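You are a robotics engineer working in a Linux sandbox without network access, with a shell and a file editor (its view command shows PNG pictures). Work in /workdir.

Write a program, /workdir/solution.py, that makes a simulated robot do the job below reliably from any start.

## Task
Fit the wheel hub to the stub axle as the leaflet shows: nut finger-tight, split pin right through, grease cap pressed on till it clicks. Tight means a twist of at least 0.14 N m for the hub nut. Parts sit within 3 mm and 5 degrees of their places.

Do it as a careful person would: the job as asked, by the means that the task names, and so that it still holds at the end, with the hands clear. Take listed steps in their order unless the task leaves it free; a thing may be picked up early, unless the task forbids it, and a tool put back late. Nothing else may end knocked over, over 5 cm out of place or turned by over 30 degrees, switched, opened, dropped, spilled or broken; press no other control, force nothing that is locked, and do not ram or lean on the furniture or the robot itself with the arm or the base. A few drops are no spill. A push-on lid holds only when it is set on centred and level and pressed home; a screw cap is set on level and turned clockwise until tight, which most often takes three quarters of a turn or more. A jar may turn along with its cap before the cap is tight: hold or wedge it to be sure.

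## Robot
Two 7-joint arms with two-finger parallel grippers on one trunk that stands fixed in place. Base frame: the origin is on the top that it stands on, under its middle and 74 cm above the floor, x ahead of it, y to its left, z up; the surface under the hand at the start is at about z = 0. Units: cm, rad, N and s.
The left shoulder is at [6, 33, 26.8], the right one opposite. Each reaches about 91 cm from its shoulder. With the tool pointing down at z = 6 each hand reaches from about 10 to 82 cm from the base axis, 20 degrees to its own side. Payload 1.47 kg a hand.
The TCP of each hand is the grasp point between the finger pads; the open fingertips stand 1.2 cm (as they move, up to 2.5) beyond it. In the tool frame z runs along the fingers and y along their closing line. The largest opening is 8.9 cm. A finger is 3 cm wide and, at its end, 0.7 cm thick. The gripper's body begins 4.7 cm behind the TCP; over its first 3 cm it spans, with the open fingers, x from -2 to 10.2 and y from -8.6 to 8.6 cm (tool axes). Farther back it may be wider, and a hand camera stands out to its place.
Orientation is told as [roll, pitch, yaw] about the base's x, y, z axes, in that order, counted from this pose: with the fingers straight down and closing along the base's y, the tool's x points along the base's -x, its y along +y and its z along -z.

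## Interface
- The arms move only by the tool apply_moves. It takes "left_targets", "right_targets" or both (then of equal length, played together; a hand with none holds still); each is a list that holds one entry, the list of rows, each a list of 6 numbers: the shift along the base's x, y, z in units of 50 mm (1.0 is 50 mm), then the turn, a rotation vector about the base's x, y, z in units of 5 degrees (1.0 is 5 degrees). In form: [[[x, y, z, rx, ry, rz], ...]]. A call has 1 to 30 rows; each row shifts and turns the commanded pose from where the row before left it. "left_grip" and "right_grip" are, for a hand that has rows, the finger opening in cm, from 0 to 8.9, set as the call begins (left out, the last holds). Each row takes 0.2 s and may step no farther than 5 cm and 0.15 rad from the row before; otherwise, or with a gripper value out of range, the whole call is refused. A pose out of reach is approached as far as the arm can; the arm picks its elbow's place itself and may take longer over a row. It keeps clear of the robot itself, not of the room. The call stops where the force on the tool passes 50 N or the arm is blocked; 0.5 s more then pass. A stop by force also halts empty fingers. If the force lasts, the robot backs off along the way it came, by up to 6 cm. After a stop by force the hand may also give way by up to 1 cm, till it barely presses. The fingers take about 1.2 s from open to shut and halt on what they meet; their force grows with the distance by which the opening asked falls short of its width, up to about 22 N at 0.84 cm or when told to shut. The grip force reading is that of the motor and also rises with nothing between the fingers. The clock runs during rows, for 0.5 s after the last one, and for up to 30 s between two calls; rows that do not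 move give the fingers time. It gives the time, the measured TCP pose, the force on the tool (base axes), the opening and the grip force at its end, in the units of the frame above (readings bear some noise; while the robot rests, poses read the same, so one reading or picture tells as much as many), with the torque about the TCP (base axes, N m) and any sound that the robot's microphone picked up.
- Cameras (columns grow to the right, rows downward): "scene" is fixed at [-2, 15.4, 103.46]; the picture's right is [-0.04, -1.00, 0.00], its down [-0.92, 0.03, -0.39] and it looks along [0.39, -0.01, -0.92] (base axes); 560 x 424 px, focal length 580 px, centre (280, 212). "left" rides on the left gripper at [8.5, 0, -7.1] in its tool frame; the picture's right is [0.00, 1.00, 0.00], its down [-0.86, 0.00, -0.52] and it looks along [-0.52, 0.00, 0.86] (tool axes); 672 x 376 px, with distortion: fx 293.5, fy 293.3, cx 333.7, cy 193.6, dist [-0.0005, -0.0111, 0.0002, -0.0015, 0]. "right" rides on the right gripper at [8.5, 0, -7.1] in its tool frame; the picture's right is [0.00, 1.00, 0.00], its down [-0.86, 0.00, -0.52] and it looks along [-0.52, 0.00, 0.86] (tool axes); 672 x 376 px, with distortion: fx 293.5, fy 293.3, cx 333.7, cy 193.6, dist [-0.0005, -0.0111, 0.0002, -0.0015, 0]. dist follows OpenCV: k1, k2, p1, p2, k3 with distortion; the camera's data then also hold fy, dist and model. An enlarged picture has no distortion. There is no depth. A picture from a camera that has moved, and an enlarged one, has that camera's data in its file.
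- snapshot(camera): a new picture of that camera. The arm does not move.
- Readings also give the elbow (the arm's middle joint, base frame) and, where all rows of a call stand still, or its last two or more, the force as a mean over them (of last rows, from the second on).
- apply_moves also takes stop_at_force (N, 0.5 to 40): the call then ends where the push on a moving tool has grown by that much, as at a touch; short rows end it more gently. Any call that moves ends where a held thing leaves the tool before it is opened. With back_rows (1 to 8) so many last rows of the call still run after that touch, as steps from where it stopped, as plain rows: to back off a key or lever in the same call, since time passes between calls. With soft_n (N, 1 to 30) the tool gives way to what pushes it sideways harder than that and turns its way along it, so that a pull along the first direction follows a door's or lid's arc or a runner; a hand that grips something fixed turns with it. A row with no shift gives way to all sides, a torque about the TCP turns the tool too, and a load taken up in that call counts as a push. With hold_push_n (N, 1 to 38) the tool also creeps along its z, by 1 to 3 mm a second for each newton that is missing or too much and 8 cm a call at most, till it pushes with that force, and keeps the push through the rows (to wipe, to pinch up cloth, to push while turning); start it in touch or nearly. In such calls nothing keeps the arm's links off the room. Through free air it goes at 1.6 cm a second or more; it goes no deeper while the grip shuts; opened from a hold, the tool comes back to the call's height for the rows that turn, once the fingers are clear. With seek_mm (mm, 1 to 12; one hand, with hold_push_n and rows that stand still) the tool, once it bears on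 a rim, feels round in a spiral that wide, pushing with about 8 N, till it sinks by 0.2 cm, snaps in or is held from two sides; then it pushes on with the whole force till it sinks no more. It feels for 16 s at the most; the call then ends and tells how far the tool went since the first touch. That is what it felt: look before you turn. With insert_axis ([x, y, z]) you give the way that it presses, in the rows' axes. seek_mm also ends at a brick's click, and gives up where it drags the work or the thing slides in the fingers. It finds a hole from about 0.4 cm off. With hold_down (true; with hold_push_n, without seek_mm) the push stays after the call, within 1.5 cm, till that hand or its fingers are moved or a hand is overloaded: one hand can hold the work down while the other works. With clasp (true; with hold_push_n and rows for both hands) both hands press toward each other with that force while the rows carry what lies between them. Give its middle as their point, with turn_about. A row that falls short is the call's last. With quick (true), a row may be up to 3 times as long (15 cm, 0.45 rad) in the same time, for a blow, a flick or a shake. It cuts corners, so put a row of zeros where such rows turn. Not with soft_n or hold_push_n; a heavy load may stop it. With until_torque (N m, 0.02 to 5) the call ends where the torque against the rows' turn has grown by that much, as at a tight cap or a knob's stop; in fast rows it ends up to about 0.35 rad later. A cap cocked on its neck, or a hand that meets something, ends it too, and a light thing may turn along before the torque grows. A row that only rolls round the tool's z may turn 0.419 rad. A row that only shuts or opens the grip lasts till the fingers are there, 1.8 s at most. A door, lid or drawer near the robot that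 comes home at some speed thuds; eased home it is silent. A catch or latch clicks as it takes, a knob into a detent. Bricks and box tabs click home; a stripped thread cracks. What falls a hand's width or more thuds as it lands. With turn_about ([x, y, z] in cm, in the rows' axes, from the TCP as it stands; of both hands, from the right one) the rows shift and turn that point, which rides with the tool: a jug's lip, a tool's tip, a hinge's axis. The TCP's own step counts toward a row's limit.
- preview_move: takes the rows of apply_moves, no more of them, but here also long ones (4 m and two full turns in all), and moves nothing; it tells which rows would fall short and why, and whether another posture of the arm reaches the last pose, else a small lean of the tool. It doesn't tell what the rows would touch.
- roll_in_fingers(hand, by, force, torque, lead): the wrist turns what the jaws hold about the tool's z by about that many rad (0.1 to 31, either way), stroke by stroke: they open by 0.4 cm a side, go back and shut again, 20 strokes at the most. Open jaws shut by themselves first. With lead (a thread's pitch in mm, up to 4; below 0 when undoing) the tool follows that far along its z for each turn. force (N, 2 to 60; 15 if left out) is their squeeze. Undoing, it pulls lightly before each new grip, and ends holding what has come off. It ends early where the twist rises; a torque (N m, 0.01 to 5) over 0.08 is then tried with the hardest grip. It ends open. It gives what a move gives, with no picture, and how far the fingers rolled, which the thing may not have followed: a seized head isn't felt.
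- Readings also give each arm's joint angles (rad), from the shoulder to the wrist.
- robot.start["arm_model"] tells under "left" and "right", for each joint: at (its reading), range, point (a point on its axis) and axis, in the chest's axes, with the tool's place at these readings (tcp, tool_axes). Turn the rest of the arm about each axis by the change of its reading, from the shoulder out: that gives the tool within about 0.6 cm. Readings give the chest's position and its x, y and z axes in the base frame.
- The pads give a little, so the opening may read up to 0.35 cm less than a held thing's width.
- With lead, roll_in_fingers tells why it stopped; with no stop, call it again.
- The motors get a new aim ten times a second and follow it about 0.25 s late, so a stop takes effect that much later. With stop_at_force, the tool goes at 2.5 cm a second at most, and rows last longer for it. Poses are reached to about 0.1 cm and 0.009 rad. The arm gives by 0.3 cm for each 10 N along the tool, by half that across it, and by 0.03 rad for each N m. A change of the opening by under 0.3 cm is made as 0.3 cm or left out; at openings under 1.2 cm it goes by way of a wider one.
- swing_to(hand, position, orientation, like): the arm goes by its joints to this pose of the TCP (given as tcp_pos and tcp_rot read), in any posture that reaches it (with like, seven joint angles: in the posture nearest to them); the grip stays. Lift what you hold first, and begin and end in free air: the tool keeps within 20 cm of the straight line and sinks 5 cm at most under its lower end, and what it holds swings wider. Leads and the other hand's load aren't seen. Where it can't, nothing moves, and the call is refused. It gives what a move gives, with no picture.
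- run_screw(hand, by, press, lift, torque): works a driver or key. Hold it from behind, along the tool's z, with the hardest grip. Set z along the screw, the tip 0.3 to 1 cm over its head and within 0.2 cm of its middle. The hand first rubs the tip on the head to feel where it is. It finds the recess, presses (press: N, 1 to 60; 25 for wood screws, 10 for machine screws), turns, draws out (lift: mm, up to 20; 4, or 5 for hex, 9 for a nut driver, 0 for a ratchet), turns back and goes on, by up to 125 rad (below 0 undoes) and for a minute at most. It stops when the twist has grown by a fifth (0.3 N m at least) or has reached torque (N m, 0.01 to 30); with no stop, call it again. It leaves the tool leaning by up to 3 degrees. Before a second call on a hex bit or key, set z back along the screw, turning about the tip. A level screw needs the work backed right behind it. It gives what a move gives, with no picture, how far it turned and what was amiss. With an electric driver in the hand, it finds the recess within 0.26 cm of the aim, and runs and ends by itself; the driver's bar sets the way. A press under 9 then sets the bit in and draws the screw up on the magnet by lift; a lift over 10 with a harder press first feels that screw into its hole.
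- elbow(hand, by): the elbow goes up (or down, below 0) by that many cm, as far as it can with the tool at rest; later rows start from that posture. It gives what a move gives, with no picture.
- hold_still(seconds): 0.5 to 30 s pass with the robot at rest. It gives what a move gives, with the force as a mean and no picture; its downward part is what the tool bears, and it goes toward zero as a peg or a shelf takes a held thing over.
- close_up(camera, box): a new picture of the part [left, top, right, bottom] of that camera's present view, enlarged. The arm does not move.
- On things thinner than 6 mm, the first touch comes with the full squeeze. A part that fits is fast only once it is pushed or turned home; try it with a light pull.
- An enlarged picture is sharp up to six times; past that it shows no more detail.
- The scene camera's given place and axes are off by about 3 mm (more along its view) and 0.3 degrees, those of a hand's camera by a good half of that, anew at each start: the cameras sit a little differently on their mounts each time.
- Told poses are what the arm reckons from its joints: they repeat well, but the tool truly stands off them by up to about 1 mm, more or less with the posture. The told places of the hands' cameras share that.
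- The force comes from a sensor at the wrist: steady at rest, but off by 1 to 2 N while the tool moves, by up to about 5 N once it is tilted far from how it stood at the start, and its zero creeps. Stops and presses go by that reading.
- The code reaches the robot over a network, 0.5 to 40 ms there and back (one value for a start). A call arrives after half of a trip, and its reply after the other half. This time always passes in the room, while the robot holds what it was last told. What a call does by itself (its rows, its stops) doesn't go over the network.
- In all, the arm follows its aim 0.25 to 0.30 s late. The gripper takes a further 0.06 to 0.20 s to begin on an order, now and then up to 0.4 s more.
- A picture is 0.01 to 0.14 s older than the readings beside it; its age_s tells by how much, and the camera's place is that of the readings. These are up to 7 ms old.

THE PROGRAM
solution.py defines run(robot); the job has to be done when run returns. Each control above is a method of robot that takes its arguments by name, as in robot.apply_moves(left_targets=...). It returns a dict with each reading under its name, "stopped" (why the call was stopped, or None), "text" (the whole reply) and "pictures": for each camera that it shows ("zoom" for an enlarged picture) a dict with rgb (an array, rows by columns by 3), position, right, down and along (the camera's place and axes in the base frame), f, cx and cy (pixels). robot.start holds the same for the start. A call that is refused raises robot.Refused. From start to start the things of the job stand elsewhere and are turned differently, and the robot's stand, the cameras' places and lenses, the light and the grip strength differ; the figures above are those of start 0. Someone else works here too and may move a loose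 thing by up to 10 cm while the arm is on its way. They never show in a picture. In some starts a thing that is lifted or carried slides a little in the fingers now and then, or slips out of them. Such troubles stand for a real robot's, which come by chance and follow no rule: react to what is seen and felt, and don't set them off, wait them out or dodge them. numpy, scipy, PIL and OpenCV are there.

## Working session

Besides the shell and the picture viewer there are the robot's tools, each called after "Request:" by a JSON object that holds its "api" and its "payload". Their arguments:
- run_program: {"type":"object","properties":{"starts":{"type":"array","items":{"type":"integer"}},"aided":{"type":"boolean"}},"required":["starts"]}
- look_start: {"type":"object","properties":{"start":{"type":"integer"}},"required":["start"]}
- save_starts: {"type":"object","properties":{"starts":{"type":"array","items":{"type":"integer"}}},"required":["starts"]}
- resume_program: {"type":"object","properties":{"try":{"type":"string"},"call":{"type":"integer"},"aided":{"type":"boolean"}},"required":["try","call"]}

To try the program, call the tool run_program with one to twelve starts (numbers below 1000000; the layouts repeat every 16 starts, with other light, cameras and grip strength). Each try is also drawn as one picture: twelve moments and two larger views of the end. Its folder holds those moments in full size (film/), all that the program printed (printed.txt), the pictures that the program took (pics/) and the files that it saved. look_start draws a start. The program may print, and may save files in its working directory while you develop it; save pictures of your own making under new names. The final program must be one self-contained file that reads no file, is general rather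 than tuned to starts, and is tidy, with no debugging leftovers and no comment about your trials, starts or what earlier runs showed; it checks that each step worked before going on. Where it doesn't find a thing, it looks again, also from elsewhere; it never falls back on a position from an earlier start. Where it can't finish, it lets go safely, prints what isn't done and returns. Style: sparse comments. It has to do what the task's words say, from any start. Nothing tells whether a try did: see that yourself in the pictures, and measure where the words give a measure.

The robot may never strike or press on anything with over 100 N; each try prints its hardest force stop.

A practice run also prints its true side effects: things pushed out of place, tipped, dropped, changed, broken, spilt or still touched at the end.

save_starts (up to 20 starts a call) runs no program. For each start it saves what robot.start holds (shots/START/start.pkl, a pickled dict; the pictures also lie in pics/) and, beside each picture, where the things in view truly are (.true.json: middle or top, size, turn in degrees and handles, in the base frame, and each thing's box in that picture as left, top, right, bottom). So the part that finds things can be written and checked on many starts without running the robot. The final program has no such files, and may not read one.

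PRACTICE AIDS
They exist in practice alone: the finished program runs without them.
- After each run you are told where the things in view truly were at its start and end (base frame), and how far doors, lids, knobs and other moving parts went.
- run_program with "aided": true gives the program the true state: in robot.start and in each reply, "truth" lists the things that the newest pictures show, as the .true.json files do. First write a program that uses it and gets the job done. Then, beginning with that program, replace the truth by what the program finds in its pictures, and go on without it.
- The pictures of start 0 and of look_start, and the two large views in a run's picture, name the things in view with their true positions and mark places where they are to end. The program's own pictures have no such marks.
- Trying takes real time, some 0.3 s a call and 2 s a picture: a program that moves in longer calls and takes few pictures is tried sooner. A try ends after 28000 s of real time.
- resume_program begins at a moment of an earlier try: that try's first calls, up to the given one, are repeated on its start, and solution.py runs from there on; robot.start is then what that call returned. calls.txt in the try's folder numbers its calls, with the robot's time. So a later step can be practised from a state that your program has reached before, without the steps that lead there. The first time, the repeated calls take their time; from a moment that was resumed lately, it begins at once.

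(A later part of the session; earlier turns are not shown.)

Request:
{"api": "run_program", "payload": {"starts": [75,76,77,78,80,81], "aided": true}}

```text
start 75: the program ran to its end; ended at 5160 s after 2434 calls; force stops 0; side effects: none; picture: runs/047_start75/film.png
truly, at the start (base frame, cm): brown grease seal middle [38.0, -34.2, 0.4], turned -36.0 degrees; large taper bearing middle [31.3, 14.5, 0.8], turned 39.0 degrees; black bearing spacer middle [18.0, -24.8, 1.1], turned -19.0 degrees; wheel hub middle [32.1, -4.1, 2.7], turned -68.0 degrees; small taper bearing middle [16.5, 18.8, 0.7], turned 46.0 degrees; thrust washer middle [54.5, -36.6, 1.5], turned -25.0 degrees; slotted nut lock middle [49.2, -9.7, 0.9], turned -99.0 degrees; split pin middle [60.1, -39.2, 1.5], turned -25.0 degrees; orange centring ring middle [42.1, -49.8, 0.5], turned -176.0 degrees; hub nut middle [29.4, -31.0, 0.5], turned -9.0 degrees; grease cap middle [45.4, -29.3, 1.9], turned 14.0 degrees; leaflet middle [61.9, 1.9, 13.3], turned -42.0 degrees; ribbed parts rest middle [57.5, -38.0, 0.7], turned -25.0 degrees
truly, at the end (base frame, cm): wheel hub middle [36.8, -15.6, 7.8], turned -136.0 degrees; small taper bearing middle [36.8, -15.6, 9.5], turned 60.0 degrees; thrust washer middle [36.8, -15.6, 10.4], turned -6.0 degrees; slotted nut lock middle [36.7, -15.5, 11.9], turned -164.0 degrees; split pin middle [36.7, -15.4, 12.2], turned -46.0 degrees; orange centring ring middle [36.8, -15.6, 8.6], turned 29.0 degrees; grease cap middle [36.8, -15.6, 11.6], turned 111.0 degrees
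TROUBLE 152.4 hack large bearing
TROUBLE 239.8 a part slipped out of the fingers
TROUBLE 287.7 hack bearing spacer
TROUBLE 361.4 the wheel hub cannot be taken where it was seen
TROUBLE 475.9 hack small bearing
TROUBLE 557.8 the fingers missed the thrust washer
TROUBLE 676.2 the fingers did not get round the part
TROUBLE 1040.4 the thrust washer could not be stood upright
TROUBLE 1362.9 a part slipped out of the fingers
TROUBLE 1406.9 the fingers did not get round the part
TROUBLE 1453.1 the fingers did not get round the part
TROUBLE 1503.0 the fingers did not get round the part
TROUBLE 1504.8 the thrust washer could not be stood upright
TROUBLE 1551.8 the fingers did not get round the part
TROUBLE 1595.5 the fingers did not get round the part
TROUBLE 1646.8 the fingers did not get round the part
TROUBLE 1717.3 the fingers did not get round the part
TROUBLE 1763.8 the fingers did not get round the part
TROUBLE 1809.8 the fingers did not get round the part
TROUBLE 1920.6 the hand could not get at the thrust washer
TROUBLE 1996.4 hack hub nut
TROUBLE 2042.0 a part slipped out of the fingers
TROUBLE 2218.2 hack nut lock
TROUBLE 2453.7 the split pin cannot be taken where it was seen
TROUBLE 2556.8 a part slipped out of the fingers
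TROUBLE 2601.8 hack centring ring
TROUBLE 3090.4 hack grease cap
TROUBLE 3513.6 the left arm was held up on its way
TROUBLE 3519.1 the left arm was held up on its way
TROUBLE 3523.1 the left arm was held up on its way
TROUBLE 4377.0 a part slipped out of the fingers

start 76: the program ran to its end; ended at 5193 s after 1756 calls; force stops 0; side effects: none; picture: runs/047_start76/film.png
truly, at the start (base frame, cm): brown grease seal middle [14.7, -6.4, 0.4], turned -11.0 degrees; large taper bearing middle [42.5, 7.7, 0.8], turned -37.0 degrees; black bearing spacer middle [19.4, -17.9, 1.1], turned -1.0 degrees; wheel hub middle [40.9, -11.0, 2.7], turned -163.0 degrees; small taper bearing middle [6.8, -20.9, 0.7], turned 69.0 degrees; thrust washer middle [42.6, -48.3, 1.5], turned -98.0 degrees; slotted nut lock middle [29.6, -57.7, 0.9], turned -114.0 degrees; split pin middle [41.8, -54.4, 1.5], turned -98.0 degrees; orange centring ring middle [21.1, -28.2, 0.5], turned -53.0 degrees; hub nut middle [31.1, -37.7, 0.5], turned 123.0 degrees; grease cap middle [42.0, -37.8, 1.9], turned 174.0 degrees; leaflet middle [63.1, -29.9, 13.3], turned -81.0 degrees; ribbed parts rest middle [42.2, -51.5, 0.7], turned -98.0 degrees
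truly, at the end (base frame, cm): brown grease seal middle [35.0, -27.0, 4.6], turned -68.0 degrees; large taper bearing middle [35.0, -27.0, 5.8], turned 117.0 degrees; black bearing spacer middle [35.0, -27.0, 7.6], turned -36.0 degrees; wheel hub middle [48.9, -9.4, 2.7], turned -126.0 degrees; small taper bearing middle [6.8, -20.9, 0.7], turned 69.0 degrees; thrust washer middle [42.6, -48.3, 1.5], turned -98.0 degrees; slotted nut lock middle [29.6, -57.7, 0.9], turned -114.0 degrees; split pin middle [41.8, -54.4, 1.5], turned -98.0 degrees; orange centring ring middle [21.1, -28.2, 0.5], turned -53.0 degrees; hub nut middle [31.1, -37.7, 0.5], turned 123.0 degrees; grease cap middle [42.0, -37.8, 1.9], turned 174.0 degrees
e part
TROUBLE 2464.2 the fingers did not get round the part
TROUBLE 2534.2 the fingers did not get round the part
TROUBLE 2605.7 the fingers did not get round the part
TROUBLE 2675.3 the fingers did not get round the part
TROUBLE 2747.3 the fingers did not get round the part
TROUBLE 2819.6 the fingers did not get round the part
TROUBLE 2821.4 the wheel hub could not be stood upright
TROUBLE 2890.6 the fingers did not get round the part
TROUBLE 2962.1 the fingers did not get round the part
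TROUBLE 3035.2 the fingers did not get round the part
TROUBLE 3105.5 the fingers did not get round the part
TROUBLE 3181.0 the fingers did not get round the part
TROUBLE 3253.6 the fingers did not get round the part
TROUBLE 3324.0 the fingers did not get round the part
TROUBLE 3400.2 the fingers did not get round the part
TROUBLE 3402.0 the wheel hub could not be stood upright
TROUBLE 3473.0 the fingers did not get round the part
TROUBLE 3543.3 the fingers did not get round the part
TROUBLE 3615.7 the fingers did not get round the part
TROUBLE 3689.3 the fingers did not get round the part
TROUBLE 3832.0 the fingers did not get round the part
TROUBLE 3905.9 the fingers did not get round the part
TROUBLE 3975.0 the fingers did not get round the part
TROUBLE 4045.8 the fingers did not get round the part
TROUBLE 4047.7 the wheel hub could not be stood upright
TROUBLE 4114.2 the fingers did not get round the part
TROUBLE 4185.1 the fingers did not get round the part
TROUBLE 4244.7 the fingers did not get round the part
TROUBLE 4316.9 the fingers did not get round the part
TROUBLE 4390.6 the fingers did not get round the part
TROUBLE 4459.1 the fingers did not get round the part
TROUBLE 4531.2 the fingers did not get round the part
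TROUBLE 4605.9 the fingers did not get round the part
TROUBLE 4607.7 the wheel hub could not be stood upright
TROUBLE 4679.2 the fingers did not get round the part
TROUBLE 4750.5 the fingers did not get round the part
TROUBLE 4821.2 the fingers did not get round the part
TROUBLE 4892.5 the fingers did not get round the part
TROUBLE 4961.0 the fingers did not get round the part
TROUBLE 5033.4 the fingers did not get round the part
TROUBLE 5104.6 the fingers did not get round the part
TROUBLE 5180.0 the fingers did not get round the part
TROUBLE 5181.8 the wheel hub could not be stood upright
Stopped: the wheel hub could not be stood upright. Not fitted: wheel hub, small bearing, thrust washer, hub nut, nut lock, split pin, centring ring, grease cap.

start 77: the program ran to its end; ended at 2794 s after 1400 calls; force stops 0; side effects: wh outer was dropped, not set down; wh spacer was dropped, not set down; wh inner was dropped, not set down; pressed on wall east with the arm or base; picture: runs/047_start77/film.png
truly, at the start (base frame, cm): brown grease seal middle [14.7, -14.1, 0.4], turned -85.0 degrees; large taper bearing middle [23.7, -24.7, 0.8], turned 64.0 degrees; black bearing spacer middle [17.2, 12.5, 1.1], turned -51.0 degrees; wheel hub middle [23.0, 2.7, 2.7], turned 59.0 degrees; small taper bearing middle [8.2, 4.2, 0.7], turned 36.0 degrees; thrust washer middle [46.6, -32.1, 1.5], turned -72.0 degrees; slotted nut lock middle [29.4, -19.8, 0.9], turned 3.0 degrees; split pin middle [48.5, -38.0, 1.5], turned -72.0 degrees; orange centring ring middle [62.2, -28.0, 0.5], turned 29.0 degrees; hub nut middle [35.1, -22.6, 0.5], turned -109.0 degrees; grease cap middle [44.9, -12.7, 1.9], turned 86.0 degrees; leaflet middle [56.9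, 4.1, 13.3], turned -55.0 degrees
truly, at the end (base frame, cm): black bearing spacer middle [29.7, -8.5, 7.6], turned -90.0 degrees; wheel hub middle [29.6, -8.6, 7.8], turned 47.0 degrees; small taper bearing middle [-5.9, 15.9, 0.7], turned 11.0 degrees; thrust washer middle [46.6, -32.1, 1.5], turned -72.0 degrees; slotted nut lock middle [29.4, -19.8, 0.9], turned 3.0 degrees; hub nut middle [35.1, -22.6, 0.5], turned -109.0 degrees; grease cap middle [44.9, -12.7, 1.9], turned 86.0 degrees
TROUBLE 101.3 a part slipped out of the fingers
TROUBLE 127.4 hack large bearing
TROUBLE 395.4 hack bearing spacer
TROUBLE 517.7 hack small bearing
TROUBLE 1024.6 the left arm was held up on its way
TROUBLE 1028.3 the left arm was held up on its way
TROUBLE 1033.7 the left arm was held up on its way
TROUBLE 1038.1 the left arm was held up on its way
TROUBLE 1038.1 the small bearing was not found
TROUBLE 1071.6 the left arm was held up on its way
TROUBLE 1092.2 the left arm was held up on its way
TROUBLE 1099.4 the left arm was held up on its way
TROUBLE 1145.2 the left arm was held up on its way
TROUBLE 1152.7 the left arm was held up on its way
TROUBLE 1159.7 the left arm was held up on its way
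TROUBLE 1211.9 a part slipped out of the fingers
TROUBLE 1285.6 a part slipped out of the fingers
TROUBLE 1350.2 a part slipped out of the fingers
TROUBLE 1394.1 the left arm was held up on its way
TROUBLE 1556.2 a part slipped out of the fingers
TROUBLE 1592.4 the left arm was held up on its way
TROUBLE 1624.9 a part slipped out of the fingers
TROUBLE 1625.4 the small bearing could not be stood upright
TROUBLE 1751.0 a part slipped out of the fingers
TROUBLE 1976.3 a part slipped out of the fingers
TROUBLE 2156.0 the left arm was held up on its way
TROUBLE 2236.0 the left arm was held up on its way
TROUBLE 2276.4 a part slipped out of the fingers
TROUBLE 2347.5 the left arm was held up on its way
TROUBLE 2423.0 the left arm was held up on its way
TROUBLE 2494.3 the left arm was held up on its way
TROUBLE 2567.8 the left arm was held up on its way
TROUBLE 2570.8 a part slipped out of the fingers
TROUBLE 2622.6 the left arm was held up on its way
TROUBLE 2696.6 the left arm was held up on its way
TROUBLE 2726.0 the left arm was held up on its way
TROUBLE 2770.6 the left arm was held up on its way
Stopped: the left arm was held up on its way. Not fitted: small bearing, thrust washer, hub nut, nut lock, split pin, centring ring, grease cap.

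start 78: the program ran to its end; ended at 9684 s after 4326 calls; force stops 24, the hardest at 93 N; side effects: wh outer on the floor; pressed on the robot itself with the arm or base; picture: runs/047_start78/film.png
truly, at the start (base frame, cm): brown grease seal middle [21.5, 26.3, 0.4], turned -40.0 degrees; large taper bearing middle [67.8, 35.9, 0.8], turned 151.0 degrees; black bearing spacer middle [45.2, 34.3, 1.1], turned -121.0 degrees; wheel hub middle [53.0, 27.4, 2.7], turned 133.0 degrees; small taper bearing middle [25.9, 46.2, 0.7], turned 32.0 degrees; thrust washer middle [20.2, 12.2, 1.5], turned -139.0 degrees; slotted nut lock middle [39.4, 14.4, 0.9], turned -54.0 degrees; orange centring ring middle [19.5, -19.7, 0.5], turned 62.0 degrees; hub nut middle [10.4, 12.7, 0.5], turned 129.0 degrees; grease cap middle [32.8, 8.3, 1.9], turned -87.0 degrees; leaflet middle [55.0, 3.2, 13.3], turned -133.0 degrees
truly, at the end (base frame, cm): brown grease seal middle [33.9, 19.8, 4.6], turned -71.0 degrees; wheel hub middle [33.9, 19.9, 7.8], turned 47.0 degrees; thrust washer middle [20.2, 12.2, 1.5], turned -139.0 degrees; slotted nut lock middle [39.4, 14.4, 0.9], turned -54.0 degrees; split pin middle [15.5, 8.1, 1.5], turned -139.0 degrees; orange centring ring middle [19.5, -19.7, 0.5], turned 62.0 degrees; hub nut middle [10.4, 12.7, 0.5], turned 129.0 degrees
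TROUBLE 162.1 hack bearing spacer
TROUBLE 336.2 hack small bearing
TROUBLE 1209.3 there is no room to take the small bearing
TROUBLE 2617.5 there is no room to take the small bearing
TROUBLE 3310.5 there is no room to take the small bearing
TROUBLE 4621.7 the right arm was held up on its way
TROUBLE 4629.1 the right arm was held up on its way
TROUBLE 4636.4 the right arm was held up on its way
TROUBLE 4644.5 the right arm was held up on its way
TROUBLE 4652.6 the right arm was held up on its way
TROUBLE 4658.8 the right arm was held up on its way
TROUBLE 4664.9 the right arm was held up on its way
TROUBLE 6654.8 there is no room to take the small bearing
TROUBLE 6658.3 the small bearing could not be stood upright
TROUBLE 7726.6 the right arm was held up on its way
TROUBLE 7733.0 the right arm was held up on its way
TROUBLE 7742.8 the right arm was held up on its way
TROUBLE 7750.1 the right arm was held up on its way
TROUBLE 7756.0 the right arm was held up on its way
TROUBLE 9019.4 the small bearing was not found
TROUBLE 9675.4 the small bearing was not found
Stopped: the small bearing was not found. Not fitted: small bearing, thrust washer, hub nut, nut lock, split pin, centring ring, grease cap.

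start 80: the program ran to its end; ended at 3069 s after 1599 calls; force stops 0; side effects: none; picture: runs/047_start80/film.png
truly, at the start (base frame, cm): brown grease seal middle [30.3, 34.1, 0.4], turned -131.0 degrees; large taper bearing middle [57.2, 23.4, 0.8], turned 108.0 degrees; black bearing spacer middle [37.2, 23.3, 1.1], turned 34.0 degrees; wheel hub middle [47.9, 13.7, 2.7], turned 133.0 degrees; small taper bearing middle [46.4, 41.8, 0.7], turned -117.0 degrees; thrust washer middle [30.2, -6.7, 1.5], turned -117.0 degrees; slotted nut lock middle [18.1, 12.1, 0.9], turned 91.0 degrees; split pin middle [27.4, -12.2, 1.5], turned -117.0 degrees; orange centring ring middle [12.4, 19.0, 0.5], turned -136.0 degrees; hub nut middle [12.6, 6.0, 0.5], turned -91.0 degrees; grease cap middle [26.4, 5.5, 1.9], turned -73.0 degrees; leaflet middle [60.0, -0.7, 13.3], turned -140.0 degrees; ribbed parts rest middle [28.7, -9.6, 0.7], turned -117.0 degrees
truly, at the end (base frame, cm): brown grease seal middle [34.0, 12.8, 4.6], turned 142.0 degrees; wheel hub middle [33.9, 12.7, 7.8], turned 43.0 degrees; small taper bearing middle [33.9, 12.7, 9.5], turned -108.0 degrees; thrust washer middle [33.9, 12.7, 10.4], turned 80.0 degrees; slotted nut lock middle [33.9, 12.7, 11.9], turned -75.0 degrees; split pin middle [34.1, 12.9, 12.2], turned -135.0 degrees; orange centring ring middle [34.0, 12.7, 8.6], turned -122.0 degrees; grease cap middle [33.9, 12.7, 11.6], turned -8.0 degrees
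TROUBLE 94.2 hack grease seal
TROUBLE 404.9 hack large bearing
TROUBLE 1063.8 hack small bearing
TROUBLE 1115.7 a part slipped out of the fingers
TROUBLE 1164.3 a part slipped out of the fingers
TROUBLE 1355.1 a part slipped out of the fingers
TROUBLE 1567.6 hack thrust washer
TROUBLE 1619.5 the fingers missed the thrust washer
TROUBLE 1825.2 hack nut lock
TROUBLE 1910.3 hack split pin
TROUBLE 1959.8 the fingers did not get round the part
TROUBLE 2013.3 the fingers did not get round the part
TROUBLE 2060.1 the fingers did not get round the part
TROUBLE 2105.6 the fingers did not get round the part
TROUBLE 2158.9 the fingers did not get round the part
TROUBLE 2209.0 the fingers did not get round the part
TROUBLE 2253.7 the fingers did not get round the part
TROUBLE 2299.8 the fingers did not get round the part
TROUBLE 2301.6 the split pin could not be stood upright
TROUBLE 2349.3 the fingers did not get round the part
TROUBLE 2396.2 the fingers did not get round the part
TROUBLE 2445.9 the fingers did not get round the part
TROUBLE 2499.9 the fingers did not get round the part
TROUBLE 2547.8 the fingers did not get round the part
TROUBLE 2597.7 the fingers did not get round the part
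TROUBLE 2636.9 the hand could not get at the split pin
TROUBLE 2757.2 the fingers did not get round the part
TROUBLE 2813.9 a part slipped out of the fingers
TROUBLE 2949.9 hack centring ring

start 81: the program ran to its end; ended at 4402 s after 2205 calls; force stops 0; side effects: none; picture: runs/047_start81/film.png
truly, at the start (base frame, cm): brown grease seal middle [10.9, -18.9, 0.4], turned 91.0 degrees; large taper bearing middle [25.4, 5.6, 0.8], turned 139.0 degrees; black bearing spacer middle [26.6, -24.0, 1.1], turned -148.0 degrees; wheel hub middle [28.7, -8.5, 2.7], turned -29.0 degrees; small taper bearing middle [19.6, -29.3, 0.7], turned 65.0 degrees; thrust washer middle [55.1, -36.1, 1.5], turned -13.0 degrees; slotted nut lock middle [45.3, -50.9, 0.9], turned 125.0 degrees; split pin middle [61.2, -37.5, 1.5], turned -13.0 degrees; orange centring ring middle [39.3, -38.3, 0.5], turned -68.0 degrees; hub nut middle [35.3, -49.0, 0.5], turned 42.0 degrees; grease cap middle [42.5, -13.0, 1.9], turned -44.0 degrees; ribbed parts rest middle [58.3, -36.8, 0.7], turned -13.0 degrees; leaflet middle [56.7, -4.3, 13.3], turned -43.0 degrees
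truly, at the end (base frame, cm): brown grease seal middle [33.2, -19.0, 4.6], turned 57.0 degrees; large taper bearing middle [33.2, -19.1, 5.8], turned 9.0 degrees; black bearing spacer middle [14.7, -33.7, 1.7], turned -179.0 degrees; wheel hub middle [28.7, -8.5, 2.7], turned -29.0 degrees; small taper bearing middle [19.6, -29.3, 0.7], turned 65.0 degrees; thrust washer middle [55.1, -36.1, 1.5], turned -13.0 degrees; slotted nut lock middle [45.3, -50.9, 0.9], turned 125.0 degrees; split pin middle [61.2, -37.5, 1.5], turned -13.0 degrees; orange centring ring middle [39.3, -38.3, 0.5], turned -68.0 degrees; hub nut middle [35.3, -49.0, 0.5], turned 42.0 degrees; grease cap middle [42.5, -13.0, 1.9], turned -44.0 degrees
round the part
TROUBLE 2591.1 the fingers did not get round the part
TROUBLE 2639.5 the fingers did not get round the part
TROUBLE 2690.7 the fingers did not get round the part
TROUBLE 2739.0 the fingers did not get round the part
TROUBLE 2790.5 the fingers did not get round the part
TROUBLE 2792.3 the bearing spacer could not be stood upright
TROUBLE 2840.8 the fingers did not get round the part
TROUBLE 2888.6 the fingers did not get round the part
TROUBLE 2938.9 the fingers did not get round the part
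TROUBLE 2989.6 the fingers did not get round the part
TROUBLE 3040.0 the fingers did not get round the part
TROUBLE 3089.5 the fingers did not get round the part
TROUBLE 3141.4 the fingers did not get round the part
TROUBLE 3191.2 the fingers did not get round the part
TROUBLE 3193.0 the bearing spacer could not be stood upright
TROUBLE 3242.2 the fingers did not get round the part
TROUBLE 3291.1 the fingers did not get round the part
TROUBLE 3343.0 the fingers did not get round the part
TROUBLE 3392.7 the fingers did not get round the part
TROUBLE 3441.6 the fingers did not get round the part
TROUBLE 3489.3 the fingers did not get round the part
TROUBLE 3537.8 the fingers did not get round the part
TROUBLE 3588.0 the fingers did not get round the part
TROUBLE 3589.8 the bearing spacer could not be stood upright
TROUBLE 3642.0 the fingers did not get round the part
TROUBLE 3694.6 the fingers did not get round the part
TROUBLE 3744.7 the fingers did not get round the part
TROUBLE 3795.7 the fingers did not get round the part
TROUBLE 3845.3 the fingers did not get round the part
TROUBLE 3893.9 the fingers did not get round the part
TROUBLE 3944.4 the fingers did not get round the part
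TROUBLE 3993.7 the fingers did not get round the part
TROUBLE 3995.5 the bearing spacer could not be stood upright
TROUBLE 4045.8 the fingers did not get round the part
TROUBLE 4096.1 the fingers did not get round the part
TROUBLE 4146.1 the fingers did not get round the part
TROUBLE 4196.1 the fingers did not get round the part
TROUBLE 4246.0 the fingers did not get round the part
TROUBLE 4294.6 the fingers did not get round the part
TROUBLE 4343.0 the fingers did not get round the part
TROUBLE 4390.9 the fingers did not get round the part
TROUBLE 4392.7 the bearing spacer could not be stood upright
Stopped: the bearing spacer could not be stood upright. Not fitted: bearing spacer, wheel hub, small bearing, thrust washer, hub nut, nut lock, split pin, centring ring, grease cap.
```

```bash
cd /workdir; cat > dev/rl <<'P'
#!/bin/bash
# rescue log: run t0 t1
/workdir/dev/lg $1 $2 $3 400 | grep -vE 'note ->|look_round|axle_in|put_back|state |plan_grasp|measure_hold|lower ->|on_axle|nip_up' | sed -e 's/the fingers did not get round the part/NOTROUND/; s/TROUBLE in/!!/; s/ Mz[-0-9.]*//; s/stopped in row/st/; s/the held thing left the tool/LEFT/' | cut -c1-${4:-190}
P
chmod +x dev/rl; dev/rl 047_start81 140 420 | head -40; echo; dev/rl 047_start76 200 520 | head -30
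```

```text
 141.5 approach -> <large bearing [25.46 5.64 0.03] 0.0 q0.86> <right WALL turn 310 lean -0.65 shift -1> #94 TRUE [25.4,5.6,0.8] z[0.0,1.5] yaw 139.0 tilt 0
 150.7 pick -> <hold [-1.7 1.87 3.24] pitch 37.7 yaw -0.4> p[28.18 1.52 9.39] F[0.1 1.3 -1.5] o0.75 g26.8
 153.7 #103 [31.87,-9.28,20.68] F [0.3,0.5,-0.3] ['heard: thud']
 154.9 HACK DROP large bearing way 3/14
 154.9 !! slide_on : hack large bearing p[31.87 -9.28 20.68] F[0.3 0.5 -0.3] o5.84 g0.1
 182.0 fit_stray -> <large bearing [31.89 -10.59 2.77] 52.9 q0.10 t61> #121 n3 at [34.62 -8.81 1.] span 2.2
 204.2 fit_stray -> <large bearing [32.69 -4.25 4.7] -52.9 q0.09 t91> #131 n3 at [33.55 -4.84 1.] span 1.9
 226.1 fit_stray -> <large bearing [29.14 -2.36 4.33] -8.2 q0.12 t76> #142 n3 at [31.13 -2.48 1.] span 1.5
 248.7 fit_stray -> <large bearing [33.38 2.64 2.42] 118.4 q0.59 t144> #153 n3 at [32.91 3.2 1.] span 3.9
 248.7 track_down -> <large bearing [33.38 2.64 2.42] 118.4 q0.59 t144> #153 TRUE [33.7,2.7,1.8] z[-0.4,4.0] yaw 119.0 tilt 144
 248.7 plan_snatch -> right <snatch [32.52 2.26 4.24] [23.65 0.] w4.8> 
 293.9 #167 [26.26,10.66,3.04] F [-0.3,-0.5,0.2] ['st 7: touch']
 299.6 set_down #169 at [26.29 10.61 3.16] [-96.35 40.11]
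 299.6 turn_up -> [26. 8. 2.2] #169p[26.71 15.1 8.33] F[-0.2 -0.6 0.1] o6.16 g0.1
 327.4 fit_stray -> <large bearing [55.2 -35.47 0.67] -0.0 q0.11 t12> #185 n3 at [56.92 -33.94 1.] span 1.4
 345.6 fit_stray -> <large bearing [59.51 -37.63 3.05] 174.8 q0.11 t75> #193 n3 at [58.4 -38.75 1.] span 1.5
 370.0 fit_stray -> <large bearing [54.71 -36.04 0.57] 35.7 q0.13 t12> #205 n3 at [53.32 -37.29 1.] span 1.4
 393.1 fit_stray -> <large bearing [27.78 -15.88 2.64] 32.1 q0.16 t90> #216 n3 at [30.07 -15.89 6.] span 4.5

 200.4 #120 [27.86,0.36,9.77] F [-0.8,0.5,0.5] ['st 4: LEFT']
 202.1 !! travel : a part slipped out of the fingers p[27.86 0.36 9.77] F[-0.8 0.5 0.5] o3.24 g0.8
 242.0 fit_stray -> <large bearing [28.54 1.43 -0.07] 47.9 q0.72 t1> #141 n3 at [28.66 1.2 1.] span 3.1
 242.0 track_down -> <large bearing [28.54 1.43 -0.07] 47.9 q0.72 t1> #141 TRUE [28.6,1.4,0.8] z[0.0,1.5] yaw 133.0 tilt 0
 255.6 approach -> <large bearing [28.6 1.39 0.03] -0.0 q0.71> <right WALL turn 170 lean -0.65 shift 1> #145 TRUE [28.6,1.4,0.8] z[0.0,1.5] yaw 133.0 tilt 0
 265.1 pick -> <hold [-1.71 -1.83 3.18] pitch 37.6 yaw -0.4> p[23.72 1.68 9.3] F[0.3 -0.5 -0.6] o0.79 g25.1
 275.2 lower foot [0.06 0.02 12.29] p[33.74 -27.69 16.05] F[-0.2 0. -0.3] o0.79 g25.1
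 293.1 press_down #168
 294.5 fit ======== large bearing #170
 302.2 approach -> <bearing spacer [19.45 -17.85 0.02] -0.0 q0.97> <right turn 230 lean 0.1 shift 0> #173 TRUE [19.4,-17.9,1.1] z[0.0,2.3] yaw -1.0 tilt 0
 311.6 pick -> <hold [0.05 0. 3.17] pitch -5.7 yaw -0.1> p[20.01 -17.18 10.13] F[-0.3 0.2 -0.3] o3.41 g24.5
 317.9 #186 [35.24,-26.93,9.68] F [0.1,1.0,0.9] ['st 26: touch']
 323.9 lower foot [0.01 -0. 6.52] p[35.24 -26.93 9.68] F[0.1 1. 0.9] o3.41 g25.1
 326.9 fit ======== bearing spacer #189
 332.7 approach -> <wheel hub [40.82 -10.97 0.01] 18.3 q0.74> <right turn 270 lean 0 shift 0> #193 TRUE [40.9,-11.0,2.7] z[0.0,5.4] yaw -163.0 tilt 0
 341.0 #199 [40.79,-10.9,12.69] F [0.2,0.1,0.0] ['st 5: LEFT']
 342.8 !! pick : a part slipped out of the fingers p[40.79 -10.9 12.69] F[0.2 0.1 0.] o1.68 g1.4
 369.2 fit_stray -> <wheel hub [43.68 -10.17 -0.12] 2.1 q0.53> #216 n3 at [43.17 -10.57 1.] span 7.5
 369.2 track_down -> <wheel hub [43.68 -10.17 -0.12] 2.1 q0.53> #216 TRUE [43.7,-10.1,2.7] z[0.0,5.4] yaw -163.0 tilt 0
 404.1 approach -> <wheel hub [43.58 -10.16 0.] 15.4 q0.72> <right turn 0 lean 0 shift 0> #219 TRUE [43.7,-10.1,2.7] z[0.0,5.4] yaw -163.0 tilt 0
 414.2 pick -> <hold [-0.02 0. 5.62] pitch 0.1 yaw -0.2> p[43.6 -10.19 12.67] F[0.2 0.3 -8.3] o5.21 g24.7
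 421.9 HACK DROP wheel hub way 21/28
 421.9 !! slide_on : hack wheel hub p[36.26 -25.54 22.45] F[0.3 0.3 0.5] o6.17 g0.0
 450.4 fit_stray -> <wheel hub [42.28 -48.4 5.39] -26.4 q0.02 t152> #249 n3 at [44.39 -49.22 1.] span 2.7
 467.8 fit_stray -> <wheel hub [41.61 -50.48 5.91] -104.2 q0.01 t130> #258 n3 at [40.04 -50.8 1.] span 1.3
 501.4 fit_stray -> <wheel hub [48.93 -9.4 5.34] 138.0 q0.45 t178> #275 n3 at [48.7 -8.39 1.] span 8.3
 501.4 track_down -> <wheel hub [48.93 -9.4 5.34] 138.0 q0.45 t178> #275 TRUE [48.9,-9.4,2.7] z[0.0,5.4] yaw -126.0 tilt 180
 501.4 plan_snatch -> right <snatch [48.37 -9.04 2.72] [-35.11 17.19] w5.2> 
```

```bash
cd /workdir && sed -i 's/ | cut -c1-${4:-190}/ | grep -vE "fit_stray.* q0\\.(0|1)" | cut -c1-${4:-190}/' dev/rl; dev/rl 047_start81 393 1100 | head -42; echo; dev/rl 047_start76 501 720 | head -20
```

```text
 566.2 fit_stray -> <large bearing [26.1 8.94 2.4] 16.2 q0.58 t103> #256 n3 at [25.29 9.51 1.] span 3.5
 566.2 track_down -> <large bearing [26.1 8.94 2.4] 16.2 q0.58 t103> #256 TRUE [26.0,8.1,2.2] z[-0.6,5.0] yaw -5.0 tilt 103
 566.2 plan_snatch -> right <snatch [26.09 8.85 3.98] [84.18 0.] w4.8> 
 613.1 #270 [27.69,-59.26,2.38] F [0.2,0.3,-0.1] ['st 7: touch']
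 618.7 set_down #272 at [27.69 -59.24 2.39] [24.18 -63.03]
 618.7 turn_up -> [26. -60. 2.16] #272p[33.32 -56.62 5.57] F[0.3 -0.2 -1.] o6.16 g0.0
 646.8 fit_stray -> <large bearing [26.62 -59.71 -0.03] -0.9 q0.67> #286 n3 at [26.79 -59.84 1.] span 3.2
 646.8 track_down -> <large bearing [26.62 -59.71 -0.03] -0.9 q0.67> #286 TRUE [26.6,-59.7,0.8] z[0.0,1.5] yaw -73.0 tilt 0
 659.1 approach -> <large bearing [26.63 -59.69 0.07] -0.0 q0.93> <right WALL turn 80 lean -0.65 shift 1> #290 TRUE [26.6,-59.7,0.8] z[0.0,1.5] yaw -73.0 tilt 0
 668.4 pick -> <hold [-1.82 -1.78 3.17] pitch 37.6 yaw 0.2> p[26.99 -54.88 9.4] F[0.6 -0.7 -1.1] o0.75 g26.9
 679.5 lower foot [0.05 -0.03 12.21] p[32.3 -20.07 16.13] F[-0.5 -0.9 -0.4] o0.75 g27.2
 697.1 press_down #314
 698.5 fit ======== large bearing #316
 713.1 approach -> <bearing spacer [26.56 -24.04 0.08] -0.0 q0.86> <right turn 45 lean 0 shift 0.4> #321 TRUE [26.6,-24.0,1.1] z[0.0,2.3] yaw -148.0 tilt 0
 722.6 pick -> <hold [-0.34 -0. 2.97] pitch 0.1 yaw -0.3> p[26.3 -24.32 9.99] F[0.4 0. -0.8] o3.45 g27.4
 728.7 HACK DROP bearing spacer way 14/24
 728.7 !! slide_on : hack bearing spacer p[31.75 -20.38 19.78] F[0.3 -0.5 0.] o4.39 g0.0
 818.7 fit_stray -> <bearing spacer [14.75 -32.51 1.72] -4.3 q0.70 t90> #386 n3 at [15.85 -33.85 1.] span 2.8
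 818.7 track_down -> <bearing spacer [14.75 -32.51 1.72] -4.3 q0.70 t90> #386 TRUE [14.7,-33.7,1.7] z[-0.7,4.1] yaw -179.0 tilt 90
 818.7 plan_snatch -> right <snatch [15.34 -35.56 2.85] [-253.6 34.38] w3.4> 
 841.1 !! seize : NOTROUND p[16.41 -39.29 8.58] F[0.4 0.7 -0.6] o4.72 g0.0
 868.8 fit_stray -> <bearing spacer [14.72 -32.5 1.52] -2.6 q0.72 t90> #412 n3 at [15.24 -33.3 1.] span 2.6
 868.8 track_down -> <bearing spacer [14.72 -32.5 1.52] -2.6 q0.72 t90> #412 TRUE [14.7,-33.7,1.7] z[-0.7,4.1] yaw -179.0 tilt 90
 868.8 plan_snatch -> right <snatch [15.35 -35.69 2.86] [-253.52 34.38] w3.4> 
 892.0 !! seize : NOTROUND p[16.46 -39.46 8.62] F[0.4 0.4 -0.4] o4.72 g0.1
 918.1 fit_stray -> <bearing spacer [14.78 -34.82 1.57] -169.6 q0.73 t90> #437 n3 at [15.18 -33.29 1.] span 2.7
 918.1 track_down -> <bearing spacer [14.78 -34.82 1.57] -169.6 q0.73 t90> #437 TRUE [14.7,-33.7,1.7] z[-0.7,4.1] yaw -179.0 tilt 90
 918.1 plan_snatch -> right <snatch [15.35 -35.72 2.92] [-253.72 34.38] w3.4> 
 941.8 !! seize : NOTROUND p[16.36 -39.5 8.68] F[0.4 0.7 -0.2] o4.72 g0.1
 969.4 fit_stray -> <bearing spacer [14.75 -32.51 1.68] -12.4 q0.66 t91> #464 n3 at [15.18 -33.28 1.] span 2.7
 969.4 track_down -> <bearing spacer [14.75 -32.51 1.68] -12.4 q0.66 t91> #464 TRUE [14.7,-33.7,1.7] z[-0.7,4.1] yaw -179.0 tilt 90
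 969.4 plan_snatch -> right <snatch [15.34 -35.56 2.81] [-253.52 34.38] w3.4> 
 991.8 !! seize : NOTROUND p[16.44 -39.29 8.53] F[0.5 0.8 -0.6] o4.68 g0.0
1018.1 fit_stray -> <bearing spacer [14.79 -34.83 1.49] -165.9 q0.75 t90> #488 n3 at [15.31 -33.35 1.] span 2.5
1018.1 track_down -> <bearing spacer [14.79 -34.83 1.49] -165.9 q0.75 t90> #488 TRUE [14.7,-33.7,1.7] z[-0.7,4.1] yaw -179.0 tilt 90
1018.1 plan_snatch -> right <snatch [15.36 -35.72 2.84] [-253.55 34.38] w3.4> 
1041.8 !! seize : NOTROUND p[16.45 -39.45 8.62] F[0.4 0.7 -0.3] o4.72 g0.0
1068.8 fit_stray -> <bearing spacer [14.74 -32.54 1.53] -3.2 q0.76 t90> #514 n3 at [15.3 -33.44 1.] span 2.5
1068.8 track_down -> <bearing spacer [14.74 -32.54 1.53] -3.2 q0.76 t90> #514 TRUE [14.7,-33.7,1.7] z[-0.7,4.1] yaw -179.0 tilt 90
1068.8 plan_snatch -> right <snatch [15.37 -35.73 2.87] [-253.66 34.38] w3.4> 
1091.9 !! seize : NOTROUND p[16.5 -39.46 8.61] F[0.6 0.7 -0.6] o4.76 g0.1

 501.4 fit_stray -> <wheel hub [48.93 -9.4 5.34] 138.0 q0.45 t178> #275 n3 at [48.7 -8.39 1.] span 8.3
 501.4 track_down -> <wheel hub [48.93 -9.4 5.34] 138.0 q0.45 t178> #275 TRUE [48.9,-9.4,2.7] z[0.0,5.4] yaw -126.0 tilt 180
 501.4 plan_snatch -> right <snatch [48.37 -9.04 2.72] [-35.11 17.19] w5.2> 
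 536.7 #279 [47.78,-8.51,5.44] F [0.5,0.3,1.2] ['st 23: touch']
 542.9 !! seize : NOTROUND p[46.68 -7.77 9.33] F[0.5 0.2 0.4] o6.48 g0.0
 572.0 fit_stray -> <wheel hub [48.9 -9.43 5.31] -57.0 q0.47 t178> #297 n3 at [48.47 -10. 1.] span 7.2
 572.0 track_down -> <wheel hub [48.9 -9.43 5.31] -57.0 q0.47 t178> #297 TRUE [48.9,-9.4,2.7] z[0.0,5.4] yaw -126.0 tilt 180
 572.0 plan_snatch -> right <snatch [48.33 -8.29 2.65] [-57.6 34.38] w5.2> 
 607.4 #301 [47.32,-6.6,5.59] F [0.6,0.4,1.7] ['st 21: touch']
 613.0 !! seize : NOTROUND p[46.24 -4.83 8.43] F[0.3 0.3 1.] o6.48 g0.0
 642.2 fit_stray -> <wheel hub [48.9 -9.4 5.32] 68.7 q0.49 t179> #319 n3 at [48.49 -10.12 1.] span 7.3
 642.2 track_down -> <wheel hub [48.9 -9.4 5.32] 68.7 q0.49 t179> #319 TRUE [48.9,-9.4,2.7] z[0.0,5.4] yaw -126.0 tilt 180
 642.2 plan_snatch -> right <snatch [47.76 -8.82 2.66] [-204.79 -34.38] w5.2> 
 679.8 #323 [46.02,-8.08,5.6] F [0.9,0.3,1.4] ['st 21: touch']
 685.5 !! seize : NOTROUND p[44.12 -7.24 8.42] F[0.5 0. 0.8] o6.48 g0.1
 713.5 fit_stray -> <wheel hub [48.88 -9.42 5.3] -8.9 q0.48 t178> #341 n3 at [48.47 -10.04 1.] span 7.0
 713.5 track_down -> <wheel hub [48.88 -9.42 5.3] -8.9 q0.48 t178> #341 TRUE [48.9,-9.4,2.7] z[0.0,5.4] yaw -126.0 tilt 180
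 713.5 plan_snatch -> right <snatch [47.76 -8.91 2.64] [-18.77 34.38] w5.2> 
```

```bash
cd /workdir && dev/rl 047_start75 475 1470 170 | head -60
```

```text
 475.9 HACK DROP small bearing way 7/12
 475.9 !! slide_on : hack small bearing p[36.44 -11.92 19.86] F[0. 0.2 0.5] o4.96 g0.1
 504.3 fit_stray -> <small bearing [33.41 1.21 -0.08] -153.4 q0.75 t1> #300 n3 at [33.33 1.28 1.] span 2.9
 504.3 track_down -> <small bearing [33.41 1.21 -0.08] -153.4 q0.75 t1> #300 TRUE [33.4,1.1,0.7] z[0.0,1.4] yaw 100.0 tilt 0
 518.6 approach -> <small bearing [33.41 1.25 0.02] -0.0 q0.97> <right turn 265 lean 0 shift 0> #305 TRUE [33.4,1.1,0.7] z[0.0,1.4] yaw 100.0 tilt 0
 528.6 pick -> <hold [0.02 -0. 2.93] pitch -0.2 yaw -0.2> p[33.39 1.2 9.86] F[0. 0. -0.5] o4.07 g25.5
 538.6 lower foot [0.07 0.07 10.07] p[36.81 -15.45 13.] F[-0.1 0.1 -0.2] o4.07 g25.4
 541.4 fit ======== small bearing #322
 546.3 approach -> <thrust washer [54.6 -36.5 1.37] -0.0 q0.99> <right turn 175 lean 0 shift 0> #326 TRUE [54.5,-36.6,1.5] z[1.3,1.8] yaw -25.0 tilt 0
 557.8 !! pick : the fingers missed the thrust washer p[54.56 -36.51 10.95] F[0.3 0.2 -0.1] o4.76 g0.1
 579.0 fit_stray -> <thrust washer [54.66 -38.63 0.84] -58.7 q0.68 t29> #345 n3 at [56.37 -37.23 1.] span 4.5
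 579.0 track_down -> <thrust washer [54.66 -38.63 0.84] -58.7 q0.68 t29> #345 TRUE [54.6,-38.8,1.1] z[0.0,2.2] yaw -32.0 tilt 29
 579.0 plan_snatch -> right <snatch [54.44 -39.18 3.52] [70.91 34.38] w3.6> 
 620.3 #358 [58.23,-51.3,2.59] F [0.1,0.0,0.8] ['st 7: touch']
 626.5 set_down #360 at [58.25 -51.28 2.86] [70.91 5.73]
 626.5 turn_up -> [58. -52. 0.47] #360p[58.06 -51.86 9.62] F[0.1 -0.2 0.] o4.91 g0.1
 649.7 fit_stray -> <thrust washer [53.98 -37.36 0.86] -24.0 q0.70 t29> #372 n3 at [55.7 -36.38 1.] span 5.1
 649.7 track_down -> <thrust washer [53.98 -37.36 0.86] -24.0 q0.70 t29> #372 TRUE [53.9,-37.6,1.1] z[-0.1,2.3] yaw -41.0 tilt 29
 649.7 plan_snatch -> right <snatch [54.21 -37.31 3.33] [27.78 -34.38] w3.6> 
 673.6 #377 [54.54,-37.02,4.03] F [-0.5,0.5,1.3] ['st 4: touch']
 676.2 !! seize : NOTROUND p[57.61 -35.42 9.09] F[-0.2 0.3 0.7] o4.89 g0.1
 706.1 fit_stray -> <thrust washer [53.96 -37.41 0.79] -15.7 q0.69 t28> #396 n3 at [56.33 -36.09 1.] span 5.1
 706.1 track_down -> <thrust washer [53.96 -37.41 0.79] -15.7 q0.69 t28> #396 TRUE [53.9,-37.6,1.1] z[-0.1,2.3] yaw -41.0 tilt 29
 737.0 #412 [59.8,-38.23,3.12] F [-0.2,0.0,0.7] ['st 11: touch']
 743.5 set_down #414 at [59.86 -38.24 3.64] [-114.85 -0.]
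 743.5 tip_rest #414p[59.88 -38.24 10.17] F[-0.1 -0.1 0.1] o4.44 g0.1
 765.1 fit_stray -> <thrust washer [53.99 -37.4 0.81] -32.9 q0.72 t29> #426 n3 at [56.49 -36.22 1.] span 5.0
 765.1 track_down -> <thrust washer [53.99 -37.4 0.81] -32.9 q0.72 t29> #426 TRUE [53.9,-37.6,1.1] z[-0.1,2.3] yaw -41.0 tilt 29
 802.2 set_down #443 at [59.59 -38.72 3.64] [-123.77 -0.]
 802.2 tip_rest #443p[59.59 -38.72 10.07] F[-0.1 -0.2 0.3] o4.44 g0.0
 824.9 fit_stray -> <thrust washer [53.98 -37.37 0.8] -37.6 q0.65 t28> #457 n3 at [56.39 -36.13 1.] span 5.0
 824.9 track_down -> <thrust washer [53.98 -37.37 0.8] -37.6 q0.65 t28> #457 TRUE [53.9,-37.6,1.1] z[-0.1,2.3] yaw -41.0 tilt 29
 855.7 #472 [59.59,-38.62,3.15] F [0.0,-0.2,0.8] ['st 11: touch']
 862.1 set_down #474 at [59.62 -38.7 3.64] [-123.56 -0.]
 862.1 tip_rest #474p[59.56 -38.6 10.17] F[-0.3 -0.3 0.3] o4.44 g0.0
 884.1 fit_stray -> <thrust washer [53.96 -37.4 0.84] -43.7 q0.70 t29> #487 n3 at [56.42 -36.21 1.] span 5.1
 884.1 track_down -> <thrust washer [53.96 -37.4 0.84] -43.7 q0.70 t29> #487 TRUE [53.9,-37.6,1.1] z[-0.1,2.3] yaw -41.0 tilt 29
 915.1 #502 [59.57,-38.67,3.31] F [0.1,-0.1,0.6] ['st 11: touch']
 921.4 set_down #504 at [59.59 -38.68 3.64] [-123.51 0.]
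 921.4 tip_rest #504p[59.59 -38.69 10.35] F[-0.3 0. 0.2] o4.48 g0.0
 943.1 fit_stray -> <thrust washer [53.99 -37.4 0.76] -60.9 q0.70 t28> #517 n3 at [56.34 -36.16 1.] span 5.0
 943.1 track_down -> <thrust washer [53.99 -37.4 0.76] -60.9 q0.70 t28> #517 TRUE [53.9,-37.6,1.1] z[-0.1,2.3] yaw -41.0 tilt 29
 974.8 #533 [59.65,-38.69,3.17] F [-0.3,0.1,0.9] ['st 11: touch']
 981.2 set_down #535 at [59.58 -38.71 3.64] [-123.52 0.]
 981.2 tip_rest #535p[59.59 -38.68 10.13] F[0. 0. 0.5] o4.48 g0.0
1004.0 fit_stray -> <thrust washer [53.98 -37.4 0.78] -10.4 q0.63 t28> #549 n3 at [56.55 -36.12 1.] span 5.1
1004.0 track_down -> <thrust washer [53.98 -37.4 0.78] -10.4 q0.63 t28> #549 TRUE [53.9,-37.6,1.1] z[-0.1,2.3] yaw -41.0 tilt 29
1040.4 set_down #566 at [59.62 -38.68 3.64] [-123.54 -0.]
1040.4 tip_rest #566p[59.58 -38.67 10.12] F[-0.2 0.1 0.2] o4.48 g0.0
1040.4 !! recover : the thrust washer could not be stood upright p[59.58 -38.67 10.12] F[-0.2 0.1 0.2] o4.48 g0.0
1067.1 fit_stray -> <thrust washer [53.99 -37.4 0.79] -36.8 q0.68 t29> #584 n3 at [56.43 -36.16 1.] span 5.0
1067.1 track_down -> <thrust washer [53.99 -37.4 0.79] -36.8 q0.68 t29> #584 TRUE [53.9,-37.6,1.1] z[-0.1,2.3] yaw -41.0 tilt 29
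1067.1 plan_snatch -> right <snatch [53.56 -38.08 3.2] [-122.48 -17.19] w3.6> 
1108.9 #597 [58.24,-24.11,3.37] F [-0.1,0.6,0.9] ['st 4: touch']
1113.8 set_down #599 at [58.19 -24.12 2.74] [-212.48 5.73]
1113.8 turn_up -> [58. -24. 0.45] #599p[58.79 -24.45 10.35] F[0. 0.5 0.1] o4.91 g0.1
1135.0 fit_stray -> <thrust washer [58.03 -24.29 0.84] -137.8 q0.68 t28> #612 n3 at [58.36 -27.36 1.] span 5.9
1135.0 track_down -> <thrust washer [58.03 -24.29 0.84] -137.8 q0.68 t28> #612 TRUE [57.9,-24.3,1.1] z[0.0,2.2] yaw -135.0 tilt 29
1135.0 plan_snatch -> right <snatch [57.94 -24.21 2.8] [-222.01 0.] w3.6> 
1151.8 #617 [57.99,-24.15,2.68] F [-0.4,0.1,1.0] ['st 7: touch']
```

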